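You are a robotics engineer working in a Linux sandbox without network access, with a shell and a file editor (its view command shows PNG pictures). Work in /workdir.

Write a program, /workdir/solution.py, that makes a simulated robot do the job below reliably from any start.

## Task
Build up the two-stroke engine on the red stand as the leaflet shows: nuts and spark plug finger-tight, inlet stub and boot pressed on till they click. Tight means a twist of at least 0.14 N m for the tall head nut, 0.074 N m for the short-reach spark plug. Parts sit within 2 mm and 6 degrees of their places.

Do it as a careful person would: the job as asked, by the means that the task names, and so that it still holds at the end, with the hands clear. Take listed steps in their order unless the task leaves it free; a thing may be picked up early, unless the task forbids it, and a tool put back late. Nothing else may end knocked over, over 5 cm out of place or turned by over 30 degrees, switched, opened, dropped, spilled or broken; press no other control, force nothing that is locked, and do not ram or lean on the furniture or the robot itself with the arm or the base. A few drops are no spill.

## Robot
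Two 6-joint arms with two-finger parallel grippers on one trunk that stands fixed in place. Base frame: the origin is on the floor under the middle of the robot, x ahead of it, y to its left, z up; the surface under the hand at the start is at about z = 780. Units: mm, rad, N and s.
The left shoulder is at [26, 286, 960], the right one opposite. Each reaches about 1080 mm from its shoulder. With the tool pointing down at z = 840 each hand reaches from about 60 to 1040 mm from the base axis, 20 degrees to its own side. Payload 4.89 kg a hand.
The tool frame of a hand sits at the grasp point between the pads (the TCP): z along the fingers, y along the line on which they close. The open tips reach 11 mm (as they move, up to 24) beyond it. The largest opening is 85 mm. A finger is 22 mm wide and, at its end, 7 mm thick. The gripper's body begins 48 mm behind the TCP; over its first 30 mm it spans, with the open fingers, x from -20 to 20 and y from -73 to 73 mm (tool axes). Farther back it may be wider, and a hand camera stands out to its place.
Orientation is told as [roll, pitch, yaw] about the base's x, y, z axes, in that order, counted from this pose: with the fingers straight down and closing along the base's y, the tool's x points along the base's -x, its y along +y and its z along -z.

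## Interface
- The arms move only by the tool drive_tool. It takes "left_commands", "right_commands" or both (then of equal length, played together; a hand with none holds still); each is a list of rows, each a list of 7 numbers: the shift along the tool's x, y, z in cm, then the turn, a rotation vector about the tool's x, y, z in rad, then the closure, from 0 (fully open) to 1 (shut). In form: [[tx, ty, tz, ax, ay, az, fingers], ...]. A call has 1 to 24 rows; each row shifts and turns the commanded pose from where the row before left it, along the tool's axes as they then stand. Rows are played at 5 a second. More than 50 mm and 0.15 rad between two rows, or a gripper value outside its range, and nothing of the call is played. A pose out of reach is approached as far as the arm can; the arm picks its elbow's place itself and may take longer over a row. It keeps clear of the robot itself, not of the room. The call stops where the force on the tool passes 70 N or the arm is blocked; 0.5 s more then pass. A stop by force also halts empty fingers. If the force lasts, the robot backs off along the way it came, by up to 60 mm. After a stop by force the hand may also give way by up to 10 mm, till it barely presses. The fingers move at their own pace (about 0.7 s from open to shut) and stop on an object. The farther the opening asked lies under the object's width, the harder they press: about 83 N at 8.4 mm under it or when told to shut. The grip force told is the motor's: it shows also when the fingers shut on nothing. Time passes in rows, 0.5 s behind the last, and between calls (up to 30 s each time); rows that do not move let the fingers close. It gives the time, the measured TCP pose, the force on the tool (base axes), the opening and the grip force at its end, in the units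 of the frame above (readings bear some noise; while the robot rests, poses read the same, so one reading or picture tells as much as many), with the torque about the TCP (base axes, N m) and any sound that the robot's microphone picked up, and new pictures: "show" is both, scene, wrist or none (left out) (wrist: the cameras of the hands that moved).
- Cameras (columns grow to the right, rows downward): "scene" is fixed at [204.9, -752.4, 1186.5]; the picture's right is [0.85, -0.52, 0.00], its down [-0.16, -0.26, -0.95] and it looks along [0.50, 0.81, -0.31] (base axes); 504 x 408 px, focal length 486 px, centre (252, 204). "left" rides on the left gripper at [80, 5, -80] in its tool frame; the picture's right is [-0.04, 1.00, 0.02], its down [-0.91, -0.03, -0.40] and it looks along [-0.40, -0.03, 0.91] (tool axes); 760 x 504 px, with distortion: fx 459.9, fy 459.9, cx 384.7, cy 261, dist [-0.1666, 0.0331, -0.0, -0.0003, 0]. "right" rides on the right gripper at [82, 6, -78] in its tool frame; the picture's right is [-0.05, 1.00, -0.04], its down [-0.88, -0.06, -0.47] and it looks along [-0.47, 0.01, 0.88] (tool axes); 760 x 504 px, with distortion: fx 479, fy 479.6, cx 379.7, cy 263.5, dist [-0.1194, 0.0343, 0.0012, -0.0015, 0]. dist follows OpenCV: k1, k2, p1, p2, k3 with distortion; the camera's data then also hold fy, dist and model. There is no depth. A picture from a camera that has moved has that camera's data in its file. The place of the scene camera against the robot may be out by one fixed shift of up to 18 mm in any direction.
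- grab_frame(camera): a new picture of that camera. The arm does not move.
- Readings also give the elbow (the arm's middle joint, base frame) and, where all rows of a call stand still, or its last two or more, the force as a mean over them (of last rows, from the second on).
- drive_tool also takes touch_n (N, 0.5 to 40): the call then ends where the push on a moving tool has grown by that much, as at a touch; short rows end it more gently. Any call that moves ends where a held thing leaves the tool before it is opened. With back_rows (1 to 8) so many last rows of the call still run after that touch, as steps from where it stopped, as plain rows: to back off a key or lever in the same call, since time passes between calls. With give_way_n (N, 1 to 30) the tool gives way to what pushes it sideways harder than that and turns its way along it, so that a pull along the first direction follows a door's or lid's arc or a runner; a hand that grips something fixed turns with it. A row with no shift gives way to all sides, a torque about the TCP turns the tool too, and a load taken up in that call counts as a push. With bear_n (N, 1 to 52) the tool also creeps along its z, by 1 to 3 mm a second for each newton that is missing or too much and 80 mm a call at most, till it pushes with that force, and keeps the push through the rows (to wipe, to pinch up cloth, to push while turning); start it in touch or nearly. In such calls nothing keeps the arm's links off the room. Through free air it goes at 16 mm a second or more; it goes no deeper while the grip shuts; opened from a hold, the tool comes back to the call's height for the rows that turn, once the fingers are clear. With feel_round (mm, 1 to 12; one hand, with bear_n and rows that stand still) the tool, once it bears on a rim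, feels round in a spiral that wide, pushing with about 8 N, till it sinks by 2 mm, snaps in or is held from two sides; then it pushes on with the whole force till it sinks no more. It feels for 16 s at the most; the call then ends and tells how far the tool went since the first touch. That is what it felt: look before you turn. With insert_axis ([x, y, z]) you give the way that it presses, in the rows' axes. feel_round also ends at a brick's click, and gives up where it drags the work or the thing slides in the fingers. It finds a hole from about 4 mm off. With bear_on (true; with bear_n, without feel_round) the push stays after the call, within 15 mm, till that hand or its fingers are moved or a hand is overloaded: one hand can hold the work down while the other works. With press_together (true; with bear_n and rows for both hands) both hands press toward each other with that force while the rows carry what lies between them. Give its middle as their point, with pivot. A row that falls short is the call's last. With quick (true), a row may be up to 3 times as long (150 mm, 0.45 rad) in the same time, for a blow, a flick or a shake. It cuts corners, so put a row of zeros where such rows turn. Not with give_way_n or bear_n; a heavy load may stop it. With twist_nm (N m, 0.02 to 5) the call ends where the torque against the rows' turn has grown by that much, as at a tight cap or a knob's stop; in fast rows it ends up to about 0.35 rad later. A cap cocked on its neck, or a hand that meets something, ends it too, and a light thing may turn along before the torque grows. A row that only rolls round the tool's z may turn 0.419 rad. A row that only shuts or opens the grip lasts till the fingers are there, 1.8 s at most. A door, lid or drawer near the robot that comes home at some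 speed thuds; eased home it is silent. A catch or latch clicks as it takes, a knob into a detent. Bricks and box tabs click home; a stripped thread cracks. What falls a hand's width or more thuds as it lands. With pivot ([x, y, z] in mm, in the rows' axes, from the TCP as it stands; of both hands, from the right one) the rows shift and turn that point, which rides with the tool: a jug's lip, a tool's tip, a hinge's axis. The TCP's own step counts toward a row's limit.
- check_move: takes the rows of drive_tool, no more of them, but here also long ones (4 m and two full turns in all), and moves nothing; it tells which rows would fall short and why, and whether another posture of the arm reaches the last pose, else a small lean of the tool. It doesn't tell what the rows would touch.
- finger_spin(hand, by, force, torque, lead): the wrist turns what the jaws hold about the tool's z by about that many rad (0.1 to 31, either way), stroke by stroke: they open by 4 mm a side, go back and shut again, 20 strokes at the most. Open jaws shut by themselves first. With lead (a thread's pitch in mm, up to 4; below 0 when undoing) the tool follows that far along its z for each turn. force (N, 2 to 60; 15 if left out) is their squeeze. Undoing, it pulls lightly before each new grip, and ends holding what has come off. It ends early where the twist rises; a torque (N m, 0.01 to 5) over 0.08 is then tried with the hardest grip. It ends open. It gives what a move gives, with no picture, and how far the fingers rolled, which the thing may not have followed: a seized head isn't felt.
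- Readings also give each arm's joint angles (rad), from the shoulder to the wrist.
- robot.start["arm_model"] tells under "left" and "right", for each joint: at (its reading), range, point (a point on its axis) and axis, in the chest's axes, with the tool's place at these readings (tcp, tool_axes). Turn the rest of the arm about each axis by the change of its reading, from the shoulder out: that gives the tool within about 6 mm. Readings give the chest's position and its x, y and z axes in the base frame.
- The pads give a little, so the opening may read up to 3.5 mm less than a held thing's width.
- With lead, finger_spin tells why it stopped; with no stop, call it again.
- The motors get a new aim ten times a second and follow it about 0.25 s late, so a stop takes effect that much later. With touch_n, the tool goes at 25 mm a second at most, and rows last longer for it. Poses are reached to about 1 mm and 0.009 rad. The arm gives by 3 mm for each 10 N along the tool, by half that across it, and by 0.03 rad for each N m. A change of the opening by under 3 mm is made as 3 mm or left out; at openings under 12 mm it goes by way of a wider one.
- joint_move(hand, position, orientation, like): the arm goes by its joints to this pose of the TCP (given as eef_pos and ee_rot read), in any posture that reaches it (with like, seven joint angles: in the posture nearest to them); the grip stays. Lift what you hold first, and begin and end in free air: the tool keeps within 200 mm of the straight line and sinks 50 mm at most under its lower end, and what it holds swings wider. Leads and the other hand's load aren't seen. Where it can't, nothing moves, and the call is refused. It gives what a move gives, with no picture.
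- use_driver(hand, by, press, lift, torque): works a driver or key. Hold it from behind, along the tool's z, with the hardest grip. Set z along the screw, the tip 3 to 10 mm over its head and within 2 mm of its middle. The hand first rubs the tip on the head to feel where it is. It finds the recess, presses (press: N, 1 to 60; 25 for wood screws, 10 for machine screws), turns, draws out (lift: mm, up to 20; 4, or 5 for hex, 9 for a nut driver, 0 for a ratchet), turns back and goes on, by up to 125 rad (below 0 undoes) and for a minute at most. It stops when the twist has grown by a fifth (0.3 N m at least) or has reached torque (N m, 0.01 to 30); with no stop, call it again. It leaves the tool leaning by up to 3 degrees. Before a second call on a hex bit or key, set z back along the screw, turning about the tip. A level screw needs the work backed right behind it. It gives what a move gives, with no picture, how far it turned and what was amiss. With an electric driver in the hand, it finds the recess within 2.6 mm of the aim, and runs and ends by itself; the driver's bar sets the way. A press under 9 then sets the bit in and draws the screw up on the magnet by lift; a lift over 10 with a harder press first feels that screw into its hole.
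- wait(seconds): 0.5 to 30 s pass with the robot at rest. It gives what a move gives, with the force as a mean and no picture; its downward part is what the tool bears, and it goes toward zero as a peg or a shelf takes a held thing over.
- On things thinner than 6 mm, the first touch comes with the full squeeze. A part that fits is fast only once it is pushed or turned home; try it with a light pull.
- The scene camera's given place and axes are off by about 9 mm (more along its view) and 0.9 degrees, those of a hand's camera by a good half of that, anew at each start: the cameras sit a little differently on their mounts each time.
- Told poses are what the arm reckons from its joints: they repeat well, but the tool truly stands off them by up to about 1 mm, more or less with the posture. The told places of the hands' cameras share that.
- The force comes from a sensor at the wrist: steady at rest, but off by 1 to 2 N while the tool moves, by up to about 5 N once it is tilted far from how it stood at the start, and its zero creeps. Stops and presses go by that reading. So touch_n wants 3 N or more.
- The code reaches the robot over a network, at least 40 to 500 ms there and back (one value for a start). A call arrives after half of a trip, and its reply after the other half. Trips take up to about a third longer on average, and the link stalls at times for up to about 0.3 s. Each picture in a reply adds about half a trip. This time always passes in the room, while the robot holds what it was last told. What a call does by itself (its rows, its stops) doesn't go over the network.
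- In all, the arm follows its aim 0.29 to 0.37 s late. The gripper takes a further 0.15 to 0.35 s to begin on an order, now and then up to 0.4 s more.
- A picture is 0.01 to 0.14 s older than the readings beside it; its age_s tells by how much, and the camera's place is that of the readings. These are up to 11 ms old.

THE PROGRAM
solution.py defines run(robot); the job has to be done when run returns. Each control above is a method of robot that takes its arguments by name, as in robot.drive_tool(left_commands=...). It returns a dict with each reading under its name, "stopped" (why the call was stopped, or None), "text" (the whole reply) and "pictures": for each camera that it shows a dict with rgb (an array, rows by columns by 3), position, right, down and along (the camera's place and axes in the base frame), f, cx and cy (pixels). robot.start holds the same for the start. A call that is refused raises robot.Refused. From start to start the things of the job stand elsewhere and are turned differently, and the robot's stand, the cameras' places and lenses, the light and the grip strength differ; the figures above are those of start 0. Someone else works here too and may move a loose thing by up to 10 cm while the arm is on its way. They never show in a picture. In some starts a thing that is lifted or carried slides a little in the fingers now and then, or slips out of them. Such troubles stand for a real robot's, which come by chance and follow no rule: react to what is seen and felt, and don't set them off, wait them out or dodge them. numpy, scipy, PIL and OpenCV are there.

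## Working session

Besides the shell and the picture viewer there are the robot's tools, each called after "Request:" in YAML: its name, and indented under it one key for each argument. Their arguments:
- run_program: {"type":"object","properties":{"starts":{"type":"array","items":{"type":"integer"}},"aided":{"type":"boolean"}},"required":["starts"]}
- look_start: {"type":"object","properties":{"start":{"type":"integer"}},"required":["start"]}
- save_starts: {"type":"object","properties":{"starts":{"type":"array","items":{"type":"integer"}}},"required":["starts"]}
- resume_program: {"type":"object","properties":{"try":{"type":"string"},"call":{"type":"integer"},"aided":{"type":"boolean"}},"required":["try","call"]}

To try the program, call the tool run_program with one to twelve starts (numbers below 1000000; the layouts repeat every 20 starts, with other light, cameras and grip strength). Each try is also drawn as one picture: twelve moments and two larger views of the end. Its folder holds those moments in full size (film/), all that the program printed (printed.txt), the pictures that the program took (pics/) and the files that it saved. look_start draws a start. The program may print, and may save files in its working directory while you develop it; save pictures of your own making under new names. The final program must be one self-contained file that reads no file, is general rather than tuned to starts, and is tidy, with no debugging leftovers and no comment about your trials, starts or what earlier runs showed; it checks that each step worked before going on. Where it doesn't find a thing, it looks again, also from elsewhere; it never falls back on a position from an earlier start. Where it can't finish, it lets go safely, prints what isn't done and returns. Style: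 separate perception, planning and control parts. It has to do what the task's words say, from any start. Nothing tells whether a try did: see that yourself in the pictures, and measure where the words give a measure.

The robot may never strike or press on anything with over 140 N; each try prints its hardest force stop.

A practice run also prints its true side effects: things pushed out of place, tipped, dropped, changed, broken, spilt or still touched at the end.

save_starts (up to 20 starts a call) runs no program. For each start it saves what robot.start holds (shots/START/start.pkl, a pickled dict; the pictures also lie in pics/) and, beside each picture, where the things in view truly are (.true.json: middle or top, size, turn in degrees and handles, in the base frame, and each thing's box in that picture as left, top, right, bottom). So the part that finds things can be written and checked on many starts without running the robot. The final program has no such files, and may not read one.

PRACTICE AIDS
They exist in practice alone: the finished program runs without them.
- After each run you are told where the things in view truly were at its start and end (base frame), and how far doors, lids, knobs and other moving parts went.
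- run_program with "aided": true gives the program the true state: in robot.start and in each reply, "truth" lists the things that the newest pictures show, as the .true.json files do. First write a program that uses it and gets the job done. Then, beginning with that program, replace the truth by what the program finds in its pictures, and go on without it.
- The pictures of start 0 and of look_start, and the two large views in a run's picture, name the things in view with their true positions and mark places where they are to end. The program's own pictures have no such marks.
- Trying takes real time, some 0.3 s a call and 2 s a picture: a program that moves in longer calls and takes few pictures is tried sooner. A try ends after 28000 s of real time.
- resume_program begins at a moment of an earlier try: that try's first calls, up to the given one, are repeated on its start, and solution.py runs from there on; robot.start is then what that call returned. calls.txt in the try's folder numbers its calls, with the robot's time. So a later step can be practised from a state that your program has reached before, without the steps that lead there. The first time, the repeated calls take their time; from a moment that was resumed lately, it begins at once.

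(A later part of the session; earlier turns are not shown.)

```bash
cd /workdir && cat src/a_geometry.py src/b_camera.py src/c_shapes.py
```

```text
"""Builds up the top end of a two-stroke engine with two arms.

The file has five parts: geometry, perception, planning, control and the job itself.
Lengths are in mm and angles in rad, in the robot's base frame unless told otherwise.
"""
import re
from collections import Counter
from contextlib import suppress
from copy import copy
from dataclasses import dataclass, field, replace
from functools import cached_property, lru_cache
from itertools import compress, product

import cv2
import numpy as np
from scipy import ndimage
from scipy.linalg import block_diag
from scipy.optimize import least_squares
from scipy.sparse import coo_matrix
from scipy.sparse.csgraph import connected_components
from scipy.spatial.transform import Rotation

# =====================================================================================
# Geometry
# =====================================================================================

UP = np.array([0.0, 0.0, 1.0])
FLAT = np.array([1.0, 1.0, 0.0])
FINGERS_DOWN = np.diag([-1.0, 1.0, -1.0])


def norm(v):
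    return np.linalg.norm(v, axis=-1)


def unit(v):
    v = np.asarray(v, float)
    return v / np.maximum(norm(v), 1e-12)[..., None]


def turn(vector):
    return Rotation.from_rotvec(vector).as_matrix()


def turn_z(angle):
    c, s = np.cos(angle), np.sin(angle)
    return np.array([[c, -s, 0.0], [s, c, 0.0], [0.0, 0.0, 1.0]])


def turn_y(angle):
    c, s = np.cos(angle), np.sin(angle)
    return np.array([[c, 0.0, s], [0.0, 1.0, 0.0], [-s, 0.0, c]])


def turn_vector(matrix):
    return Rotation.from_matrix(matrix).as_rotvec()


def turn_between(a, b):
    """The shortest rotation that takes direction a to direction b."""
    axis = np.cross(a, b)
    return turn(unit(axis) * np.arctan2(norm(axis), np.dot(a, b)))


def wrap(angle, period=2 * np.pi):
    return (angle + period / 2) % period - period / 2


def heading(v):
    return np.arctan2(v[1], v[0])


def at_height(p, z):
    return np.array([p[0], p[1], z], float)


def tool_axes(yaw, lean=0.0):
    """Tool orientation whose fingers lean by `lean` from straight down toward the heading `yaw`."""
    return turn_z(yaw) @ turn_y(-lean) @ FINGERS_DOWN


@dataclass
class Pose:
    """A rigid frame with a uniform scale."""
    p: np.ndarray
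    R: np.ndarray = field(default_factory=lambda: np.eye(3))
    scale: float = 1.0

    def __call__(self, points):
        return np.asarray(points, float) @ self.R.T * self.scale + self.p

    def __matmul__(self, other):
        return Pose(self(other.p), self.R @ other.R, self.scale * other.scale)

    def inverse(self):
        return Pose(-self.R.T @ self.p / self.scale, self.R.T, 1 / self.scale)

    def shifted(self, by):
        return Pose(self.p + by, self.R, self.scale)

    @property
    def yaw(self):
        return heading(self.R[:, 0])

    @property
    def axis(self):
        return self.R[:, 2]

    @property
    def tilt(self):
        return np.arccos(np.clip(self.R[2, 2], -1, 1))


# =====================================================================================
# Perception: cameras
# =====================================================================================

class Mount:
    """How a hand camera truly sits, relative to the place that the robot tells for it."""

    def __init__(self):
        self.error = Pose(np.zeros(3))


class View:
    """One picture with its camera model."""

    def __init__(self, picture, mount):
        self.rgb = np.ascontiguousarray(picture["rgb"], np.uint8)
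        self.mount = mount
        axes = np.array([picture["right"], picture["down"], picture["along"]], float).T
        self.told = Pose(np.array(picture["position"], float), Rotation.from_matrix(axes).as_matrix())
        self.focal = np.array([picture["f"], picture.get("fy", picture["f"])], float)
        self.centre = np.array([picture["cx"], picture["cy"]], float)
        self.dist = np.array(picture.get("dist", np.zeros(5)), float)
        self.free = np.ones(self.rgb.shape[:2], np.uint8)
        self._grains = {}

    @property
    def pose(self):
        return self.told @ self.mount.error

    @cached_property
    def tones(self):
        """Brightness and two colour contrasts, relative to the brightness round about."""
        r, g, b = np.moveaxis(cv2.GaussianBlur(self.rgb.astype(np.float32), (0, 0), 0.7), 2, 0)
        grey = (r + g + b) / 3
        return np.dstack([grey, r - g, (r + g) / 2 - b]) / (cv2.blur(grey, (41, 41)) + 20)[..., None]

    @cached_property
    def edges(self):
        """Thin edges, as the cosine and sine of twice their normal's angle, times how clear they are."""
        dx, dy = (cv2.Sobel(self.tones, cv2.CV_32F, *order, scale=0.125) for order in ((1, 0), (0, 1)))
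        doubled = np.sum((dx + 1j * dy) ** 2, 2)
        power, angle = np.abs(doubled), np.angle(doubled) / 2
        pixels = np.dstack(np.meshgrid(np.arange(dx.shape[1]), np.arange(dx.shape[0])))
        normal = np.dstack([np.cos(angle), np.sin(angle)])
        crest = (power >= sample(power, pixels + normal)) & (power > sample(power, pixels - normal))
        doubled *= crest * self.free / (power + 0.05 ** 2)
        return np.dstack([doubled.real, doubled.imag])

    def grain(self, blur):
        """The edges, smeared over so many pixels."""
        if blur not in self._grains:
            smeared = cv2.GaussianBlur(self.edges, (0, 0), blur) * (2.5 * blur)
            self._grains = {blur: smeared / np.maximum(norm(smeared), 1)[..., None]}
        return self._grains[blur]

    def project(self, points):
        pose = self.pose
        q = (np.asarray(points, float) - pose.p) @ pose.R
        depth = np.maximum(q[..., 2], 1.0)
        x, y = q[..., 0] / depth, q[..., 1] / depth
        k1, k2, p1, p2, k3 = self.dist
        r2 = np.minimum(x * x + y * y, 2.0)
        radial = 1 + r2 * (k1 + r2 * (k2 + r2 * k3))
        u = x * radial + 2 * p1 * x * y + p2 * (r2 + 2 * x * x)
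        v = y * radial + p1 * (r2 + 2 * y * y) + 2 * p2 * x * y
        return np.stack([u, v], -1) * self.focal + self.centre

    def camera_rays(self, pixels):
        seen = (np.asarray(pixels, float).reshape(-1, 1, 2) - self.centre) / self.focal
        flat = cv2.undistortPointsIter(seen, np.eye(3), self.dist, None, None, (cv2.TERM_CRITERIA_COUNT, 30, 0))
        return unit(np.c_[flat[:, 0], np.ones(len(flat))])

    def on_level(self, pixels, z):
        """Where the rays through these pixels meet the level plane at height z."""
        pose = self.pose
        rays = self.camera_rays(pixels) @ pose.R.T
        return pose.p + rays * ((z - pose.p[2]) / rays[:, 2:])

    def sees(self, pixels):
        """Which pixels lie inside the picture and are not covered by the hand."""
        return sample(self.free, pixels, cv2.INTER_NEAREST, cv2.BORDER_CONSTANT) > 0


def sample(image, pixels, how=cv2.INTER_LINEAR, border=cv2.BORDER_REPLICATE):
    count = pixels.size // 2
    padded = np.zeros((count // 256 + 1, 256, 2), np.float32)
    padded.reshape(-1, 2)[:count] = pixels.reshape(-1, 2)
    values = cv2.remap(image, padded, None, how, borderMode=border)
    return values.reshape(-1, *image.shape[2:])[:count].reshape(pixels.shape[:-1] + image.shape[2:])


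def feature_tracks(views):
    """Points seen in several views, as arrays of (track number, view number, ray in the camera)."""
    sift = cv2.SIFT_create(1500, contrastThreshold=0.012)
    rays, descriptors = [], []
    for view in views:
        grey = cv2.cvtColor(view.rgb, cv2.COLOR_RGB2GRAY)
        keys, described = sift.detectAndCompute(grey, cv2.erode(view.free, np.ones((15, 15))))
        small = [i for i, key in enumerate(keys) if key.size < 14]
        rays.append(view.camera_rays(np.array([keys[i].pt for i in small]) - 0.25))
        descriptors.append(described[small])
    first = np.cumsum([0] + [len(r) for r in rays])
    links = []
    for a in range(len(views)):
        for b in range(a):
            matches = cv2.BFMatcher().knnMatch(descriptors[a], descriptors[b], k=2)
            pairs = np.array([(m.queryIdx, m.trainIdx) for m, n in matches if m.distance < 0.75 * n.distance], int)
            pairs = pairs.reshape(-1, 2)
            one, two = views[a].pose, views[b].pose
            across = unit(np.cross(rays[a][pairs[:, 0]] @ one.R.T, rays[b][pairs[:, 1]] @ two.R.T))
            links.append(pairs[np.abs(across @ (one.p - two.p)) < 30] + first[[a, b]])
    links = np.vstack(links)
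    graph = coo_matrix((np.ones(len(links)), links.T), shape=(first[-1], first[-1]))
    track = connected_components(graph, directed=False)[1]
    owner = np.repeat(np.arange(len(views)), np.diff(first))
    counts = np.zeros((track.max() + 1, len(views)), int)
    np.add.at(counts, (track, owner), 1)
    keep = ((counts.max(1) == 1) & (counts.sum(1) > 1))[track]
    return track[keep], owner[keep], np.vstack(rays)[keep]


def triangulate(track, origins, rays):
    across = np.eye(3) - rays[:, :, None] * rays[:, None, :]
    lhs = np.tile(np.eye(3) * 1e-9, (track.max() + 1, 1, 1))
    rhs = np.zeros((track.max() + 1, 3, 1))
    np.add.at(lhs, track, across)
    np.add.at(rhs, track, across @ origins[:, :, None])
    return np.linalg.solve(lhs, rhs)[track, :, 0]


def calibrate(views):
    """Sets the views' mount so that their rays meet. Returns the points seen and their spread in pixels."""
    track, owner, rays = feature_tracks(views)
    places = np.array([view.told.p for view in views])
    axes = np.array([view.told.R for view in views])

    def misses(x, use):
        origins = (places + axes @ x[:3])[owner[use]]
        world = np.einsum("nij,nj->ni", (axes @ turn(x[3:] / 500))[owner[use]], rays[use])
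        points = triangulate(track[use], origins, world)
        return (unit(points - origins) - world) * views[0].focal[0], points

    x = np.zeros(6)
    every = np.ones(len(track), bool)
    for limit, softness in ((25, 2.0), (4, 0.7), (1.8, 0.4)):
        miss, points = misses(x, every)
        wrong = (norm(miss) > limit) | (np.abs(points[:, 2] - 860) > 160)
        use = ~np.isin(track, track[wrong])
        x = least_squares(lambda x: np.r_[misses(x, use)[0].ravel(), x / 50], x, loss="soft_l1", f_scale=softness).x
    views[0].mount.error = Pose(x[:3], turn(x[3:] / 500))
    miss, points = misses(x, use)
    return points, np.median(norm(miss))


# =====================================================================================
# Perception: shapes of the parts, at nominal size, with the origin at the foot of the axis
# =====================================================================================

def disc(diameter, x=0.0, y=0.0, sides=None):
    sides = sides or int(np.clip(4 * round(diameter / 3), 16, 48))
    angles = (np.arange(sides) + 0.5) * 2 * np.pi / sides
    return np.c_[np.cos(angles), np.sin(angles)] * diameter / 2 / np.cos(np.pi / sides) + [x, y]


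def slab(width, depth, radius=0.0, x=0.0, y=0.0):
    """Outline of a rectangle with rounded corners."""
    outline = []
    for k, corner in enumerate([(1, 1), (-1, 1), (-1, -1), (1, -1)]):
        angles = np.pi / 2 * (k + np.linspace(0, 1, 3 + int(radius / 3) if radius else 1))
        middle = np.multiply(corner, [width / 2 - radius, depth / 2 - radius])
        outline.append(middle + radius * np.c_[np.cos(angles), np.sin(angles)])
    return np.vstack(outline) + [x, y]


class Shape:
    """A body made of convex prisms, with the edges that a camera can see on it."""

    def __init__(self, spacing=2.0, detail=50):
        self.spacing, self.detail = spacing, detail
        self.planes, self.corners = [], []
        self.edges = np.zeros((0, 4, 3))        # place, tangent and the two faces' normals
        self.sharp = np.zeros(0, bool)
        self.skin = np.zeros((0, 3))

    def _along(self, a, b):
        count = max(1, int(round(norm(b - a) / self.spacing)))
        return a + np.outer((np.arange(count) + 0.5) / count, b - a)

    def _edge(self, a, b, one, other, sharp):
        rows = [(p, unit(b - a), one, other) for p in self._along(a, b)]
        self.edges = np.concatenate([self.edges, rows])
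        self.sharp = np.r_[self.sharp, [sharp] * len(rows)]

    def solid(self, outline, low, high, shows="top sides bottom", frame=Pose(np.zeros(3)), taper=1.0):
        """Adds a prism. `shows` names those of its edges that stand out in a picture."""
        middle = outline.mean(0)
        foot = frame(np.c_[outline, np.full(len(outline), low)])
        top = frame(np.c_[middle + (outline - middle) * taper, np.full(len(outline), high)])
        walls = unit(np.cross(np.roll(foot, -1, 0) - foot, top - foot))
        normals = np.vstack([walls, frame.axis, -frame.axis])
        self.planes.append((normals, np.sum(normals * np.vstack([foot, top[0], foot[0]]), 1)))
        self.corners.append(np.vstack([foot, top]))
        for i, wall in enumerate(walls):
            j = (i + 1) % len(walls)
            lines = {"top": (top[i], top[j], frame.axis, True),
                     "bottom": (foot[i], foot[j], -frame.axis, True),
                     "sides": (foot[i], top[i], walls[i - 1], wall @ walls[i - 1] < 0.6)}
            for name, (a, b, beside, sharp) in lines.items():
                self.skin = np.vstack([self.skin, a, self._along(a, b)])
                if name in shows:
                    self._edge(a, b, wall, beside, sharp)
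        return self

    def mark(self, outline, z, facing=1, frame=Pose(np.zeros(3))):
        """Adds an outline that lies in a face, such as the rim of a hole."""
        ring = frame(np.c_[outline, np.full(len(outline), z)])
        for a, b in zip(ring, np.roll(ring, -1, 0)):
            self._edge(a, b, facing * frame.axis, facing * frame.axis, True)
        return self

    def join(self, other, frame=Pose(np.zeros(3))):
        """Adds another shape of the same scale."""
        for normals, offsets in other.planes:
            self.planes.append((normals @ frame.R.T, offsets + normals @ frame.R.T @ frame.p))
        self.corners += [frame(corners) for corners in other.corners]
        edges = other.edges @ frame.R.T
        edges[:, 0] += frame.p
        self.edges, self.sharp = np.concatenate([self.edges, edges]), np.r_[self.sharp, other.sharp]
        self.skin = np.vstack([self.skin, frame(other.skin)])
        return self

    def near(self, point, radius):
        """The same body, with only the edges round a point."""
        part, keep = copy(self), norm(self.edges[:, 0] - point) < radius
        part.edges, part.sharp = self.edges[keep], self.sharp[keep]
        return part

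    @cached_property
    def balls(self):
        """The middle and radius of a ball round each prism."""
        middles = np.array([corners.mean(0) for corners in self.corners])
        return middles, np.array([norm(corners - middle).max() for corners, middle in zip(self.corners, middles)])

    def hides(self, points, eye, margin=-0.25):
        """Which points the body covers, seen from eye."""
        hidden = np.zeros(len(points), bool)
        if not len(points):
            return hidden
        sight, centre, (middles, radii) = unit(eye - points), points.mean(0), self.balls
        off_sight = norm(np.cross(middles - centre, unit(eye - centre)))
        for normals, offsets in compress(self.planes, off_sight < radii + norm(points - centre).max()):
            rate = sight @ normals.T
            rate[np.abs(rate) < 1e-9] = 1e-9
            meet = (offsets + margin - points @ normals.T) / rate
            enter = np.where(rate < 0, meet, 0).max(1)
            hidden |= np.maximum(enter, 0) < np.where(rate > 0, meet, np.inf).min(1)
        return hidden

    def outline_from(self, eye, most=2000):
        """Places and tangents of the edges that are visible from eye."""
        facing = np.einsum("nij,nj->ni", self.edges[:, 2:], eye - self.edges[:, 0]) > 0
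        edges = self.edges[np.where(self.sharp, facing.any(1), facing[:, 0] != facing[:, 1])]
        edges = edges[np.linspace(0, len(edges) - 1, min(most, len(edges))).round().astype(int)]
        edges = edges[~self.hides(edges[:, 0], eye)]
        return edges[:, 0], edges[:, 1]

    def distance(self, points):
        """A lower bound of each point's distance from the body, below zero inside it."""
        return np.min([(points @ normals.T - offsets).max(-1) for normals, offsets in self.planes], 0)


STUDS = np.array([(-28.0, -28.0), (28.0, 28.0), (28.0, -28.0), (-28.0, 28.0)])   # dowels go on the first two
INLET = np.array([74.0, 0.0, 80.0])
BOARD_Z, DECK_Z, STUD_TOP_Z = 9.0, 92.0, 190.0
NEST = Pose(np.array([-72.0, 78.5, BOARD_Z]))                # the middle of the floor of the walled nest on the tray
NEST_ROOM, NEST_WALL, NEST_DEPTH = (13.25, 15.75), 6.5, 19.5   # half sizes inside; the low walls' thickness and height
FACING_FRONT = Pose(np.zeros(3), turn([np.pi / 2, 0, 0]))


def crankcase_shape():
    shape = Shape(3.0, 130)
    shape.solid(slab(210, 150, 0, 14), 0, 12, "top")
    shape.solid(slab(82, 82, 13), 12, DECK_Z, "top").mark(disc(47.4), DECK_Z)
    shape.solid(disc(40), DECK_Z, 116.6, "top sides")
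    shape.solid(slab(44, 50, 1, INLET[0]), 25, INLET[2], "top").mark(slab(25.5, 31.5, 1, INLET[0]), INLET[2])
    shape.solid(slab(160, 50, 0, 25), 25, 56, "")
    shape.solid(disc(56, 0, 45), -66, -41, "", FACING_FRONT).solid(disc(13, 0, 45), 41, 66, "", FACING_FRONT)
    for k, (x, y) in enumerate(STUDS):
        shape.solid(disc(5.6, x, y), DECK_Z, 174, "sides").solid(disc(6, x, y), 174, STUD_TOP_Z, "top sides")
        if k < 2:
            shape.mark(disc(10.3, x, y), DECK_Z)
    return shape


def plate_shape(side, radius, height, hole, bore, bevel=0.0):
    shape = Shape().solid(slab(side, side, radius), 0, height - bevel, "top").mark(disc(bore), height)
    for x, y in STUDS:
        shape.mark(disc(hole, x, y), height)
    return shape


def barrel_shape():
    shape = plate_shape(84, 13, 79, 10.3, 40.4, 1.1)
    shape.solid(disc(27, 0, 36.8), 42, 53.8, "top sides", FACING_FRONT).mark(disc(20.7, 0, 36.8), 53.8, 1, FACING_FRONT)
    return shape.solid(slab(47, 12.5, 0, 0, 36.8), 50.5, 53.8, frame=FACING_FRONT)


def head_shape():
    shape = Shape().solid(slab(84, 84, 14), 0, 8, "top")
    for x, y in STUDS:
        shape.solid(disc(16.6, x, y), 8, 17.6, "top").mark(disc(7, x, y), 18)
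    shape.solid(disc(23), 8, 11.2, "top").mark(disc(14.7), 11.2)
    fins = [(25, x, y) for x in (-29, 29) for y in (-14, -7, 0, 7, 14)]
    fins += [(29, 0, side * y) for side in (-1, 1) for y in (21, 28, 35, 40.6)]
    for length, x, y in fins:
        shape.solid(slab(length, 2, 0, x, y), 8, 23.6, "top")
    return shape


def reed_shape():
    shape = Shape().solid(slab(40, 46, 5), 25, 29, "top bottom")
    shape.solid(disc(21.7), 29, 40, "top sides").mark(disc(17), 40)
    wedge = np.array([(-2.0, 0.0), (2.0, 0.0), (12.0, 25.0), (-12.0, 25.0)])
    return shape.solid(wedge, -15, 15, frame=FACING_FRONT)


def tube_shape(outer, inner, height, spacing):
    return Shape(spacing).solid(disc(outer), 0, height).mark(disc(inner), height).mark(disc(inner), 0, -1)


def nut_shape():
    shape = Shape(1.2).solid(disc(13.7), 0, 1.3).solid(disc(12, sides=6), 1.3, 19.6, "top sides")
    return shape.mark(disc(6), 20).mark(disc(7.6), 0, -1)


def plug_shape():
    shape = Shape(1.2).solid(disc(13.6), 0, 10.3, "sides bottom").solid(disc(19.2), 10.3, 18, "sides bottom")
    shape.solid(disc(20.6, sides=6), 18, 26).solid(disc(12.4), 26, 52, "sides")
    return shape.solid(disc(12.4), 52, 54, "sides", taper=0.55).solid(disc(6), 54, 61, "top sides")


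def boot_shape():
    shape = Shape().solid(disc(20.6), 0, 26, "sides bottom").mark(disc(13), 0, -1)
    shape.solid(disc(20.6), 26, 29, "sides", taper=0.87).solid(disc(18), 29, 42, "sides")
    return shape.solid(disc(18), 42, 44, "top sides", taper=0.83)


def stub_shape():
    return tube_shape(30.6, 22.4, 32, 2.0).solid(disc(30.7), 19.7, 27.1, "top bottom")


def tray_shape():
    """The board for the small parts, with its posts, pegs and nests."""
    shape = Shape(3.0, 120).solid(slab(229, 259), 0, BOARD_Z, "top")
    for x in (-84.5, -40.5, 3.5, 47.5):
        shape.solid(disc(11, x, -99), BOARD_Z, 18, "").solid(disc(4.5, x, -51.5), BOARD_Z, 16.5, "")
    for diameter, x, y, top in [(4, -84.5, -2, 15), (4, -40.5, -2, 15), (10, 73.5, 20, 18.5), (18, 0, 78, 14),
                                (24.5, 74, 88, 21.5)]:
        shape.solid(disc(diameter, x, y), BOARD_Z, top, "top")
    for side in (-1, 1):
        shape.solid(slab(NEST_WALL, 39.5, 0, side * 16.5, 0), 0, 26.5, "top", NEST)
        shape.solid(slab(26.5, NEST_WALL, 0, 0, side * 19), 0, NEST_DEPTH, "top", NEST)
    return shape


def rack_shape():
    """The board for the large parts. The origin is under the base gasket, and x points away from the head gasket."""
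    shape = Shape(3.0, 120).solid(slab(260, 283, 0, -70, 76.5), 0, BOARD_Z, "top")
    return shape.solid(slab(28, 84), BOARD_Z, 24, "").solid(slab(24, 84, 0, -135), BOARD_Z, 24, "")


@dataclass(eq=False)
class Kind:
    """What the things of one sort look like, and how they may be found."""
    name: str
    shape: Shape
    tint: tuple                 # redness and yellowness
    step: float                 # how finely it has to be searched for
    sure: float                 # score from which it counts as found
    folds: int = 0              # into how many like sectors it parts round its axis; 0 if it is round
    tilts: tuple = (0,)         # degrees from upright at which it can rest
    perches: tuple = (0,)       # heights over the ground at which it rests
    twists: tuple = ()          # degrees round its axis that leave it looking nearly the same
    two_ended: bool = False     # whether it looks nearly the same end for end

    @cached_property
    def height(self):
        return self.shape.skin[:, 2].max()

    @cached_property
    def radius(self):
        return norm(self.shape.skin[:, :2]).max()

    @property
    def middle(self):
        return UP * self.height / 2


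GREY, BRASS, WOOD = (0.02, 0.06), (0.2, 0.62), (0.2, 0.42)
CRANKCASE = Kind("crankcase", crankcase_shape(), (0.1, 0.1), 9, 0.45, 1)
TRAY = Kind("tray", tray_shape(), WOOD, 9, 0.45, 2, twists=(180,))
RACK = Kind("rack", rack_shape(), WOOD, 9, 0.45, 1)
REED = Kind("reed block", reed_shape(), GREY, 5, 0.5, 2, (0, 72, 115), twists=(90,))
STUB = Kind("inlet stub", stub_shape(), (0.07, 0.13), 4, 0.5, 0, (0, 90), two_ended=True)
DOWEL = Kind("dowel", tube_shape(9.7, 6.4, 14, 1.2), BRASS, 2.5, 0.48, 0, (0, 90))
BASE_GASKET = Kind("base gasket", plate_shape(76, 10, 1.2, 10.6, 49), (-0.38, 0.11), 6, 0.55, 4, perches=(5, 24))
BARREL = Kind("barrel", barrel_shape(), GREY, 6, 0.5, 1, perches=(0, 9), twists=(90, 180, 270))
HEAD_GASKET = Kind("head gasket", plate_shape(76, 10, 1.2, 7, 41.5), (0.55, 0.62), 6, 0.55, 4, perches=(5, 24))
HEAD = Kind("head", head_shape(), GREY, 5, 0.42, 2, perches=(5, 20), twists=(90,))
WASHER = Kind("washer", Shape(1.2).solid(disc(15), 0, 1.6, "top").mark(disc(6.8), 1.6), GREY, 3, 0.55, perches=(0, 9))
NUT = Kind("nut", nut_shape(), BRASS, 3, 0.4, 0, (0, 91.5), twists=(30,), two_ended=True)
PLUG = Kind("spark plug", plug_shape(), GREY, 4, 0.38, 0, (0, 90), twists=(30,), two_ended=True)
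BOOT = Kind("boot", boot_shape(), (1.45, 0.55), 4, 0.42, 0, (0, 90), two_ended=True)


@dataclass(eq=False)
class Thing:
    kind: Kind
    pose: Pose
    score: float = 0.0          # how well the pictures bear it out

    @property
    def middle(self):
        return self.pose(self.kind.middle)

    @property
    def sureness(self):
        return self.score / self.kind.sure


OPEN = 85.0


def tip_reach(width):
    """How far the fingertips stand out beyond the TCP at this opening."""
    return np.interp(width, [0, 8, 15, 30, 50, 70, 85], [23.8, 24.2, 24.2, 23.4, 20.7, 16.2, 10.6])


def finger_boxes(width):
    """The finger on the tool's +y side, as boxes of (half width, y from, y to, z from, z to)."""
    face, tip = width / 2, tip_reach(width)
    return [(11, face, face + 7.5, tip - 38, tip), (8, face + 7, face + 14, tip - 38, tip - 4),
            (14, face + 3, face + 31, tip - 62, tip - 38), (20, 0, face + 31, -78, -48)]


def mask_hand(view, tool, width):
    """Marks the part of the picture that the fingers cover."""
    for half, near, far, back, tip in finger_boxes(width)[:3]:
        corners = np.array([(x, y, z) for x in (-half, half) for y in (near, far) for z in (back, tip)])
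        for side in (1, -1):
            pixels = view.project(tool(corners * [1, side, 1]))
            cv2.fillConvexPoly(view.free, cv2.convexHull(pixels.round().astype(np.int32)), 0)
    view.free = cv2.erode(view.free, np.ones((7, 7)))
```

```bash
cd /workdir && cat src/d_fit.py src/e_search.py src/e_world.py
```

```text
# =====================================================================================
# Perception: laying shapes over pictures
# =====================================================================================

def visible_edges(shape, pose, view, covers=()):
    """The shape's edge points in a view: places on the shape, pixels and normals in the picture."""
    points, tangents = shape.outline_from(pose.inverse()(view.pose.p))
    pixels = view.project(pose(points))
    step = view.project(pose(points + 0.5 * tangents)) - pixels
    keep = view.sees(pixels) & (norm(step) > 0.05 * view.focal[0] / norm(pose.p - view.pose.p))
    for body, place in covers:
        inside = place.inverse()
        keep &= ~body.hides(inside(pose(points)), inside(view.pose.p))
    return points[keep], pixels[keep], unit(step[keep])[:, ::-1] * [1, -1]


def edge_offsets(view, pixels, normals, reach):
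    """For each point, the distance along its normal to the most fitting edge, and how clear that is (0 to 1)."""
    steps = np.arange(-reach - 1, reach + 1.01, 0.5)
    line = pixels[:, None] + steps[None, :, None] * normals[:, None]
    along = (normals[:, ::-1] * [1, -1])[:, None]
    before, at, after = (sample(view.tones, line + k * along) for k in (-1, 0, 1))
    mean = (before + at + after) / 3
    across = np.sum((mean[:, 2:] - mean[:, :-2]) ** 2, 2)
    askew = np.sum((after - before) ** 2, 2)[:, 1:-1] / 4
    slope = np.sqrt(np.maximum(across - 3 * askew, 0))
    peak = (slope[:, 1:-1] >= slope[:, :-2]) & (slope[:, 1:-1] > slope[:, 2:])
    clarity = peak * slope[:, 1:-1] ** 2 / (slope[:, 1:-1] ** 2 + 0.04 ** 2)
    best = np.argmax(clarity * slope[:, 1:-1] ** 0.3 * np.exp(-0.5 * (steps[2:-2] / reach) ** 2), 1)
    rows = np.arange(len(best))
    a, b, c = (np.sqrt(across[rows, best + k]) for k in range(3))
    return steps[best + 2] + 0.5 * np.clip((c - a) / (2 * (2 * b - a - c) + 1e-9), -1, 1), clarity[rows, best]


def edge_scores(shape, pose, views, covers=()):
    """For each visible point on the shape's edges, how well (0 to 1) the pictures bear it out."""
    scores = [np.zeros(8)]
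    for view in views:
        _, pixels, normals = visible_edges(shape, pose, view, covers)
        if len(pixels):
            sharpness = max(0.9, 0.35 * view.focal[0] / norm(pose.p - view.pose.p))
            offsets, clarity = edge_offsets(view, pixels, normals, round(2 * sharpness))
            scores.append(clarity * np.exp(-0.5 * (offsets / sharpness) ** 2))
    return np.concatenate(scores)


def support(shape, pose, views, covers=()):
    return float(edge_scores(shape, pose, views, covers).mean())


def likeness(kind, pose, views):
    """How well (0 to 1) the colour seen there suits the kind."""
    points = pose(kind.middle + 0.8 * (kind.shape.skin[::3] - kind.middle))
    pixels = [view.project(points) for view in views]
    colours = np.vstack([sample(view.rgb, at)[view.sees(at)] for view, at in zip(views, pixels)])
    if not len(colours):
        return 0.0
    r, g, b = np.median(colours, 0)
    tint = np.array([r - g, (r + g) / 2 - b]) / ((r + g + b) / 3 + 10)
    tint = unit(tint) * min(norm(tint), max(norm(kind.tint), 0.75))
    return float(np.exp(-(norm(tint - kind.tint) / (0.42 + 0.3 * norm(kind.tint))) ** 4))


def nudged(pose, x, about):
    """The pose shifted by x[:3], and turned by x[3:6] and scaled by exp(x[6]) about a point of its own."""
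    R, scale = turn(x[3:6]) @ pose.R, pose.scale * np.exp(x[6])
    return Pose(pose(about) + x[:3] - R @ about * scale, R, scale)


def leeway(shift, spin, size=0.0, axes=np.eye(3)):
    """How far a guessed pose may be off: along three axes, about them, and in its scale."""
    return block_diag(axes * shift, axes * spin, size)


def fit(shape, guess, views, doubt, covers=(), reaches=(6, 4, 3, 2, 2), about=None):
    """Moves the shape from a guessed pose onto the pictures' edges, within the leeway `doubt`."""
    about = shape.edges[:, 0].mean(0) if about is None else about
    x = np.zeros(7)
    for reach in reaches:
        pose = nudged(guess, doubt @ x, about)
        slopes, offsets, weights = [np.zeros((1, 7))], [[0.0]], [[0.0]]
        for view in views:
            points, pixels, normals = visible_edges(shape, pose, view, covers)
            if len(points):
                offset, clarity = edge_offsets(view, pixels, normals, reach)
                world = pose(points)
                pull = np.einsum("knj,nj->nk", view.project(world + 0.1 * np.eye(3)[:, None]) - pixels, normals) / 0.1
                arm = world - pose(about)
                slopes.append(np.c_[pull, np.cross(arm, pull), np.sum(arm * pull, 1)])
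                offsets.append(offset)
                weights.append(clarity)
        slopes, offsets, weights = np.vstack(slopes) @ doubt, np.concatenate(offsets), np.concatenate(weights)
        step = np.zeros(7)
        for softness in np.array([1.0, 0.6, 0.4, 0.3, 0.25]) * reach:
            weighted = slopes.T * (weights / (1 + ((offsets - slopes @ step) / softness) ** 2) ** 2)
            step = np.linalg.solve(weighted @ slopes + 4 * np.eye(7), weighted @ offsets - 4 * x)
        x += step
    return nudged(guess, doubt @ x, about)


# =====================================================================================
# Perception: finding things
# =====================================================================================

def grid(centre, reach, step):
    """Level places in a rectangle round the centre."""
    xs, ys = (np.arange(-(r // step), r // step + 1) * step for r in np.broadcast_to(reach, 2))
    return centre + np.stack(np.meshgrid(xs, ys, [0.0]), -1).reshape(-1, 3)


def resting(kind, R, scale, perch=0.0):
    """The pose in which a thing, turned so, rests on level ground with its middle over the origin."""
    pose = Pose(-R @ kind.middle * scale, R, scale)
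    return pose.shifted(UP * (perch * scale - pose(kind.shape.skin)[:, 2].min()))


def stances(kind, scale):
    """All the ways in which a thing may stand or lie."""
    poses = []
    for tilt in np.radians(kind.tilts):
        sector = 2 * np.pi if tilt else 2 * np.pi / kind.folds if kind.folds else 0.0
        count = max(1, round(sector * (kind.height / 2 if tilt else kind.radius) / (1.5 * kind.step)))
        for perch in kind.perches:
            poses += [resting(kind, turn_z(sector * k / count) @ turn_y(tilt), scale, perch) for k in range(count)]
    return poses


def busiest(kind, places, views, share):
    """That share of the places at which the pictures show the most edges."""
    total, seen = np.zeros(len(places)), np.full(len(places), 0.3)
    for view in views:
        pixels = view.project(places + kind.middle)
        size = int(max(2 * kind.radius, kind.height) * view.focal[0] / norm(places.mean(0) - view.pose.p)) + 3
        total += np.sqrt(np.abs(sample(cv2.blur(norm(view.edges) ** 2, (size, size)), pixels))) * view.sees(pixels)
        seen += view.sees(pixels)
    return places[np.argsort(-total / seen)[:max(5000, int(share * len(places)))]]


def sweep(shape, poses, places, views, step, count):
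    """Tries every pose at every place, and returns the best few, no two of them close together."""
    scores = np.zeros((len(places), len(poses)))
    seen = np.full(len(places), 0.7)
    tiles = np.unique((places[:, :2] - places[:, :2].min(0)) // 130, axis=0, return_inverse=True)[1].ravel()
    for view in views:
        grain = view.grain(round(max(1.0, 0.6 * step * view.focal[0] / norm(places.mean(0) - view.pose.p)), 1))
        inside = view.sees(view.project(places))
        seen += inside
        for tile in np.unique(tiles[inside]):
            members = np.flatnonzero(inside & (tiles == tile))
            middle = places[members].mean(0)
            for k, pose in enumerate(poses):
                points, tangents = shape.outline_from(pose.inverse()(view.pose.p - middle), shape.detail)
                points, ahead = pose(points), pose(points + tangents)
                angles = 2 * heading((view.project(middle + ahead) - view.project(middle + points)).T)
                found = sample(grain, view.project(places[members, None] + points))
                scores[members, k] -= (found[..., 0] @ np.cos(angles) + found[..., 1] @ np.sin(angles)) / len(points)
    best, rating = scores.argmax(1), scores.max(1) / seen
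    found = []
    while len(found) < count and rating.max() > 0:
        k = rating.argmax()
        found.append(poses[best[k]].shifted(places[k]))
        rating[norm(places - places[k]) < 2.5 * step] = 0
    return found


def rated(kind, pose, views, covers=()):
    return Thing(kind, pose, support(kind.shape, pose, views, covers) * likeness(kind, pose, views))


def best_of(things):
    return max(things, key=lambda thing: thing.score)


def rolled(kind, pose):
    """The pose, and for a hexagon also the one that has corners where the first has flats."""
    return [pose @ Pose(np.zeros(3), turn_z(np.radians(twist))) for twist in (0, *kind.twists * (not kind.folds))]


def refine(kind, guess, views, covers=(), rise=2.0, tilt=0.05, reaches=(8, 5, 3, 2, 2)):
    """The thing that the pictures show near the guessed pose."""
    doubt = leeway((4, 4, rise), (tilt, tilt, 0.2))
    return rated(kind, fit(kind.shape, guess, views, doubt, covers, reaches), views, covers)


def right_way_round(thing, views, covers=(), **how):
    """Chooses among the poses in which the thing would look nearly the same."""
    kind = thing.kind
    lying = bool(abs(thing.pose.axis[2]) < 0.7)
    for across, angles in ((True, (-20, 20) * lying), (True, (180,) * kind.two_ended), (False, kind.twists)):
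        pose = thing.pose
        hinge = pose.axis if not across else unit(np.cross(UP, pose.axis)) if lying else pose.R[:, 1]
        guesses = [nudged(pose, np.r_[0, 0, 0, hinge * angle, 0], kind.middle) for angle in np.radians(angles)]
        thing = best_of([thing] + [refine(kind, guess, views, covers, **how) for guess in guesses])
    return thing


def grounded(thing, ground_z, views, covers):
    """The thing at rest on level ground, unless the pictures clearly show it otherwise."""
    kind, pose = thing.kind, thing.pose
    tilt = min(np.radians(kind.tilts), key=lambda tilt: abs(tilt - pose.tilt))
    R = turn(unit(np.cross(UP, pose.axis)) * (tilt - pose.tilt)) @ pose.R
    rest = resting(kind, R, pose.scale).shifted(at_height(thing.middle, ground_z))
    level = refine(kind, rest, views, covers, rise=0.02, tilt=0.001)
    if kind.height > 20 or abs(rest(kind.middle)[2] - thing.middle[2]) > 3:
        level = refine(kind, Pose(thing.middle - R @ kind.middle * pose.scale, R, pose.scale), views, covers, tilt=0.0)
    return level if level.score > 0.88 * thing.score else thing


def polished(thing, views, covers):
    """The thing after a finer search round about, which sets a fit right that has latched onto the wrong edges."""
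    kind = thing.kind
    poses = [Pose(UP * z, turn_z(yaw)) @ thing.pose.shifted(-thing.middle)
             for z in (-6, -3, 0, 3, 6) for yaw in (-0.12, -0.06, 0, 0.06, 0.12)]
    guesses = sweep(kind.shape, poses, grid(thing.middle, 9, 1.5), views, 2, 3)
    return best_of([thing] + [refine(kind, guess, views, covers, reaches=(3, 2, 2, 2)) for guess in guesses])


def candidates(kind, places, views, scale, count, covers=()):
    """The likeliest things of a kind that rest at any of these places."""
    places = busiest(kind, places, views, 0.3)
    guesses = sweep(kind.shape, stances(kind, scale), places, views, kind.step, 6 * count + round(150 / kind.radius) + 2)
    things = sorted((refine(kind, guess, views, covers) for guess in guesses), key=lambda thing: -thing.score)
    things = [right_way_round(thing, views, covers) for thing in things[:count + 2]]
    return [right_way_round(polished(thing, views, covers), views, covers) for thing in things]


def overlap(one, other):
    """Whether the two things would have to share some space."""
    def within(a, b):
        core = a.pose(a.kind.middle + 0.7 * (a.kind.shape.skin - a.kind.middle))
        return np.mean(b.kind.shape.distance(b.pose.inverse()(core)) < -1) > 0.35
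    return within(one, other) or within(other, one) or (one.kind is other.kind and norm(one.middle - other.middle) < 8)


def find_things(wanted, places_for, views, scale, known, covers, doubted):
    """Finds up to so many things of each kind, leaving out those known already."""
    found = []
    seen = [thing for kind, count in wanted.items()
            for thing in candidates(kind, places_for(kind), views, scale, count, covers)]
    for thing in seen:
        thing.score *= 0.7 ** sum(overlap(thing, other) for other in doubted)
    for thing in sorted(seen, key=lambda thing: -thing.sureness):
        room = sum(other.kind is thing.kind for other in found) < wanted[thing.kind]
        if room and not any(overlap(thing, other) for other in [*found, *known]):
            found.append(thing)
    return found


def look_again(thing, view, covers):
    """The thing as one close picture shows it, if it has stayed within a finger's breadth of where it was."""
    kind, pose = thing.kind, thing.pose
    variants = rolled(kind, pose)
    rocking = 0.03 * (len(variants) > 1)
    doubt = leeway((3, 3, 0.0), (rocking, rocking, 0.2 * bool(kind.folds or rocking or pose.tilt > 0.3)))
    centred = [variant.shifted(-thing.middle) for variant in variants]
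    guesses = variants + sweep(kind.shape, centred, grid(thing.middle, 12, 1), [view], 1, 4)
    poses = [fit(kind.shape, guess, [view], doubt, covers, (10, 7, 5, 3, 2, 2)) for guess in guesses]
    seen = best_of(rated(kind, pose, [view], covers) for pose in poses)
    if kind.two_ended and abs(pose.axis[2]) < 0.15:
        swapped = nudged(seen.pose, np.r_[0, 0, 0, UP * np.pi, 0], kind.middle)
        other = rated(kind, fit(kind.shape, swapped, [view], doubt, covers), [view], covers)
        return other if other.score > 1.1 * seen.score else seen
    return seen


def exhaust_side(barrel, views):
    """The barrel's pose among the four that differ only in where the exhaust is, and how clearly it wins."""
    exhaust = BARREL.shape.near(np.array([0, -75, 37]), 33)
    poses = [barrel.pose @ Pose(np.zeros(3), turn_z(k * np.pi / 2)) for k in range(4)]
    evidence = np.array([np.sum(edge_scores(exhaust, pose, views) - 0.3) for pose in poses])
    second, first = np.sort(evidence)[-2:]
    return poses[evidence.argmax()], min(2 * first, first - second)


def in_fingers(kind, held, tool, upright, view):
    """The thing in the fingers, in the tool's frame. `upright` are the room's axes in that frame as it was gripped.

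    One picture tells little of its distance, so it counts as turned or slid only where that fits much better."""
    def best_fit(shift, spin, slides=((0, 0, 0),)):
        doubt = block_diag(shift, guess.R * (spin, spin, 0.04 if kind.folds else 0.3), 0)
        guesses = [pose.shifted(slide) for pose in rolled(kind, guess) for slide in slides]
        return best_of(rated(kind, fit(kind.shape, pose, [view], doubt, (), (10, 7, 5, 3, 2, 2)), [view]) for pose in guesses)

    guess = tool @ held
    snug, sway = tool.R @ upright * (0.6, 0.6, 0.01), 1 / kind.radius
    options = [best_fit(snug, 0.001), best_fit(snug, sway)]
    strayed = [0.25 * max(0.0, norm(thing.middle - guess(kind.middle)) - 1) for thing in options]
    for way in (tool.axis, -UP):
        options.append(best_fit(kind.radius / 30 * np.eye(3) + 3 * np.outer(way, way), sway, np.outer((0, -6, 6, 12), way)))
    handicaps = np.array([strayed[0], strayed[1] + 0.2, 0.45, 0.45]) * (0.3 if kind.folds else 1)
    best = options[np.argmax([thing.score for thing in options] / (1 + handicaps))]
    return replace(best, pose=tool.inverse() @ best.pose)


# =====================================================================================
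# Perception: what is known of the bench
# =====================================================================================

def spot_engine(view, table_z):
    """The engine, roughly, in one picture from afar."""
    places = busiest(CRANKCASE, grid(view.on_level([view.centre], table_z)[0], 280, 9), [view], 0.5)
    guesses = sweep(CRANKCASE.shape, stances(CRANKCASE, 1.0), places, [view], 9, 6)
    return measure_engine(guesses, [view], 0)


def measure_engine(guesses, views, rise):
    doubt = leeway((9, 9, rise), (0, 0, 0.2), 0.05)
    poses = [fit(CRANKCASE.shape, guess, views, doubt, (), (12, 9, 6, 4, 3, 2, 2), np.zeros(3)) for guess in guesses]
    return best_of(rated(CRANKCASE, pose, views) for pose in poses)


def find_engine(rough, views):
    """The engine's place and size, from calibrated views and a rough pose."""
    poses = [Pose(UP * z, rough.R, size) for size in (0.95, 1.0, 1.05) for z in range(-24, 25, 6)]
    return measure_engine(sweep(CRANKCASE.shape, poses, grid(rough.p, 48, 6), views, 6, 3), views, 9)


class Bench:
    """The engine with the parts put on it so far, the two boards, and the parts that still lie about."""

    def __init__(self, engine):
        self.engine = engine                    # its pose; the origin is on the table
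        self.fitted = {}                        # for each step done, the part's pose in the engine's frame
        self.boards = {}
        self.loose = []
        self.doubted = []                       # things that a close look did not bear out

    def engine_shape(self):
        shape = Shape().join(CRANKCASE.shape)
        for step, pose in self.fitted.items():
            shape.join(step.kind.shape, pose)
        return shape

    def covers(self):
        return [(self.engine_shape(), self.engine)]

    def bodies(self, things):
        return self.covers() + [(thing.kind.shape, thing.pose) for thing in [*self.boards.values(), *things]]

    def relief(self, centre, cell, *without):
        bodies = self.bodies(thing for thing in self.loose if thing not in without)
        known = np.vstack([[(0, -700, 0), (0, 700, 0)]] + [pose(shape.corners[0]) for shape, pose in bodies])
        return Relief(self.engine.p[2], bodies, centre, cell, known)

    def seat(self, step):
        """The pose in which the step's part belongs."""
        foot = np.array(step.seat, float)
        for done, pose in self.fitted.items():
            if done.kind is step.on:
                foot[:2] = pose(UP * (foot[2] + step.meets - pose.p[2]))[:2]
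        return self.engine @ Pose(foot)

    def follow_engine(self, views, about, covers=(), shift=4.0):
        """Corrects the engine's pose by what the pictures show of it round a point. Returns how well it then fits."""
        about = self.engine.inverse()(about)
        shape = self.engine_shape().near(about, 110)
        doubt = leeway((shift, shift, 0.0), (0, 0, shift / 100))
        guesses, reaches = [self.engine], (4, 3, 2, 2)
        if shift > 1:
            middle = at_height(self.engine(about), self.engine.p[2] + 100)
            turned = [Pose(np.zeros(3), turn_z(yaw)) @ self.engine.shifted(-middle) for yaw in (-0.06, 0, 0.06)]
            guesses, reaches = guesses + sweep(shape, turned, grid(middle, 21, 3), views, 3, 2), (9, 6, 4, 3, 2, 2)
        poses = [fit(shape, guess, views, doubt, covers, reaches, about) for guess in guesses]
        scores = [support(shape, pose, views, covers) for pose in poses]
        if max(scores) > 0.25:
            self.engine = poses[np.argmax(scores)]
        return max(scores)

    def on_seat(self, step, views):
        """The part that the pictures show on the step's seat, or on the way down to it."""
        kind, seat, covers = step.kind, self.seat(step), self.covers()
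        doubt = leeway((1, 1, 3), (0.02, 0.02, 0.03 if kind.folds else 0.3))
        best = Thing(kind, seat)
        for z in np.arange(0, step.meets, 3):
            if z < 8 or best.sureness < 1:
                guesses = rolled(kind, seat @ Pose(UP * z))
                poses = [fit(kind.shape, guess, views, doubt, covers, (4, 3, 2, 2)) for guess in guesses]
                best = best_of([best] + [rated(kind, pose, views, covers) for pose in poses])
        return best

    def search(self, wanted, centre, reach, views):
        """Finds things that rest on the table, the tray or the engine, or across a low edge."""
        covers = self.covers() + [(TRAY.shape, self.boards[TRAY].pose)]
        ground = Relief(self.engine.p[2], covers, centre, 2.0, cells=400)
        fitted = [Thing(step.kind, self.engine @ pose) for step, pose in self.fitted.items()]
        known = [*self.loose, *self.boards.values(), *fitted, Thing(CRANKCASE, self.engine)]
        known += [Thing(WASHER, self.seat(step)) for step in STEPS if step.kind is WASHER]   # bare seats look alike

        def places_for(kind):
            places = grid(at_height(centre, 0), reach, kind.step)
            for thing in known:
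                if thing.kind is kind:
                    places = places[norm((places - thing.middle)[:, :2]) > 8]
            low, high = ground.heights(places, -6), ground.heights(places, 20)
            edge = (high - low > 4) & (high - low < 18)
            levels = np.r_[ground.heights(places), high[edge], (low + high)[edge] / 2]
            return np.vstack([places, places[edge], places[edge]]) + np.outer(levels, UP)

        found = find_things(wanted, places_for, views, self.engine.scale, known, covers, self.doubted)
        return [grounded(thing, ground.heights(thing.middle[None])[0], views, covers) for thing in found]

    def find_tray(self, centre, views):
        places = grid(at_height(centre, self.engine.p[2]), 150, TRAY.step)
        guesses = sweep(TRAY.shape, stances(TRAY, self.engine.scale), places, views, TRAY.step, 8)
        level = dict(rise=0.0, tilt=0.0)
        return best_of(right_way_round(refine(TRAY, guess, views, **level), views, **level) for guess in guesses)

    def place_rack(self):
        """The rack lies under the two gaskets."""
        base, head = (next(thing.pose.p for thing in self.loose if thing.kind is kind) for kind in (BASE_GASKET, HEAD_GASKET))
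        scale = self.engine.scale
        self.boards[RACK] = Thing(RACK, Pose(base - UP * RACK.height * scale, turn_z(heading(base - head)), scale))

    def nested(self, kind):
        """The thing of this kind that lies in the tray's nest, if any."""
        to_nest = (self.boards[TRAY].pose @ NEST).inverse()
        inside = (thing for thing in self.loose if all(np.abs(to_nest(thing.middle)[:2]) < NEST_ROOM))
        return next((thing for thing in inside if thing.kind is kind), None)

    def free_spots(self, without, count):
        """Places on and beside the tray where a thing can be put down, each with how crowded it is."""
        tray = self.boards[TRAY].pose
        relief = self.relief(tray.p, 2.0, without)
        spots = tray(grid(np.array([40.0, 0.0, 0.0]), (140, 100), 10))
        spots[:, 2] = relief.heights(spots)
        spots = spots[(relief.heights(spots, 14) - relief.heights(spots, -14) < 0.5) & (spots[:, 2] < tray.p[2] + 11)]
        room = sum(relief.heights(spots, r) - relief.heights(spots, -min(r, 32)) < 0.5 for r in (20, 26, 32, 40, 50))
        crowding, found = 0.4 * (5 - room) + norm(spots - without.middle) / 1000, []
        for k in np.argsort(crowding):
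            if len(found) < count and all(norm(spots[k] - spot) > 35 for spot, _ in found):
                found.append((spots[k], crowding[k]))
        return found
```

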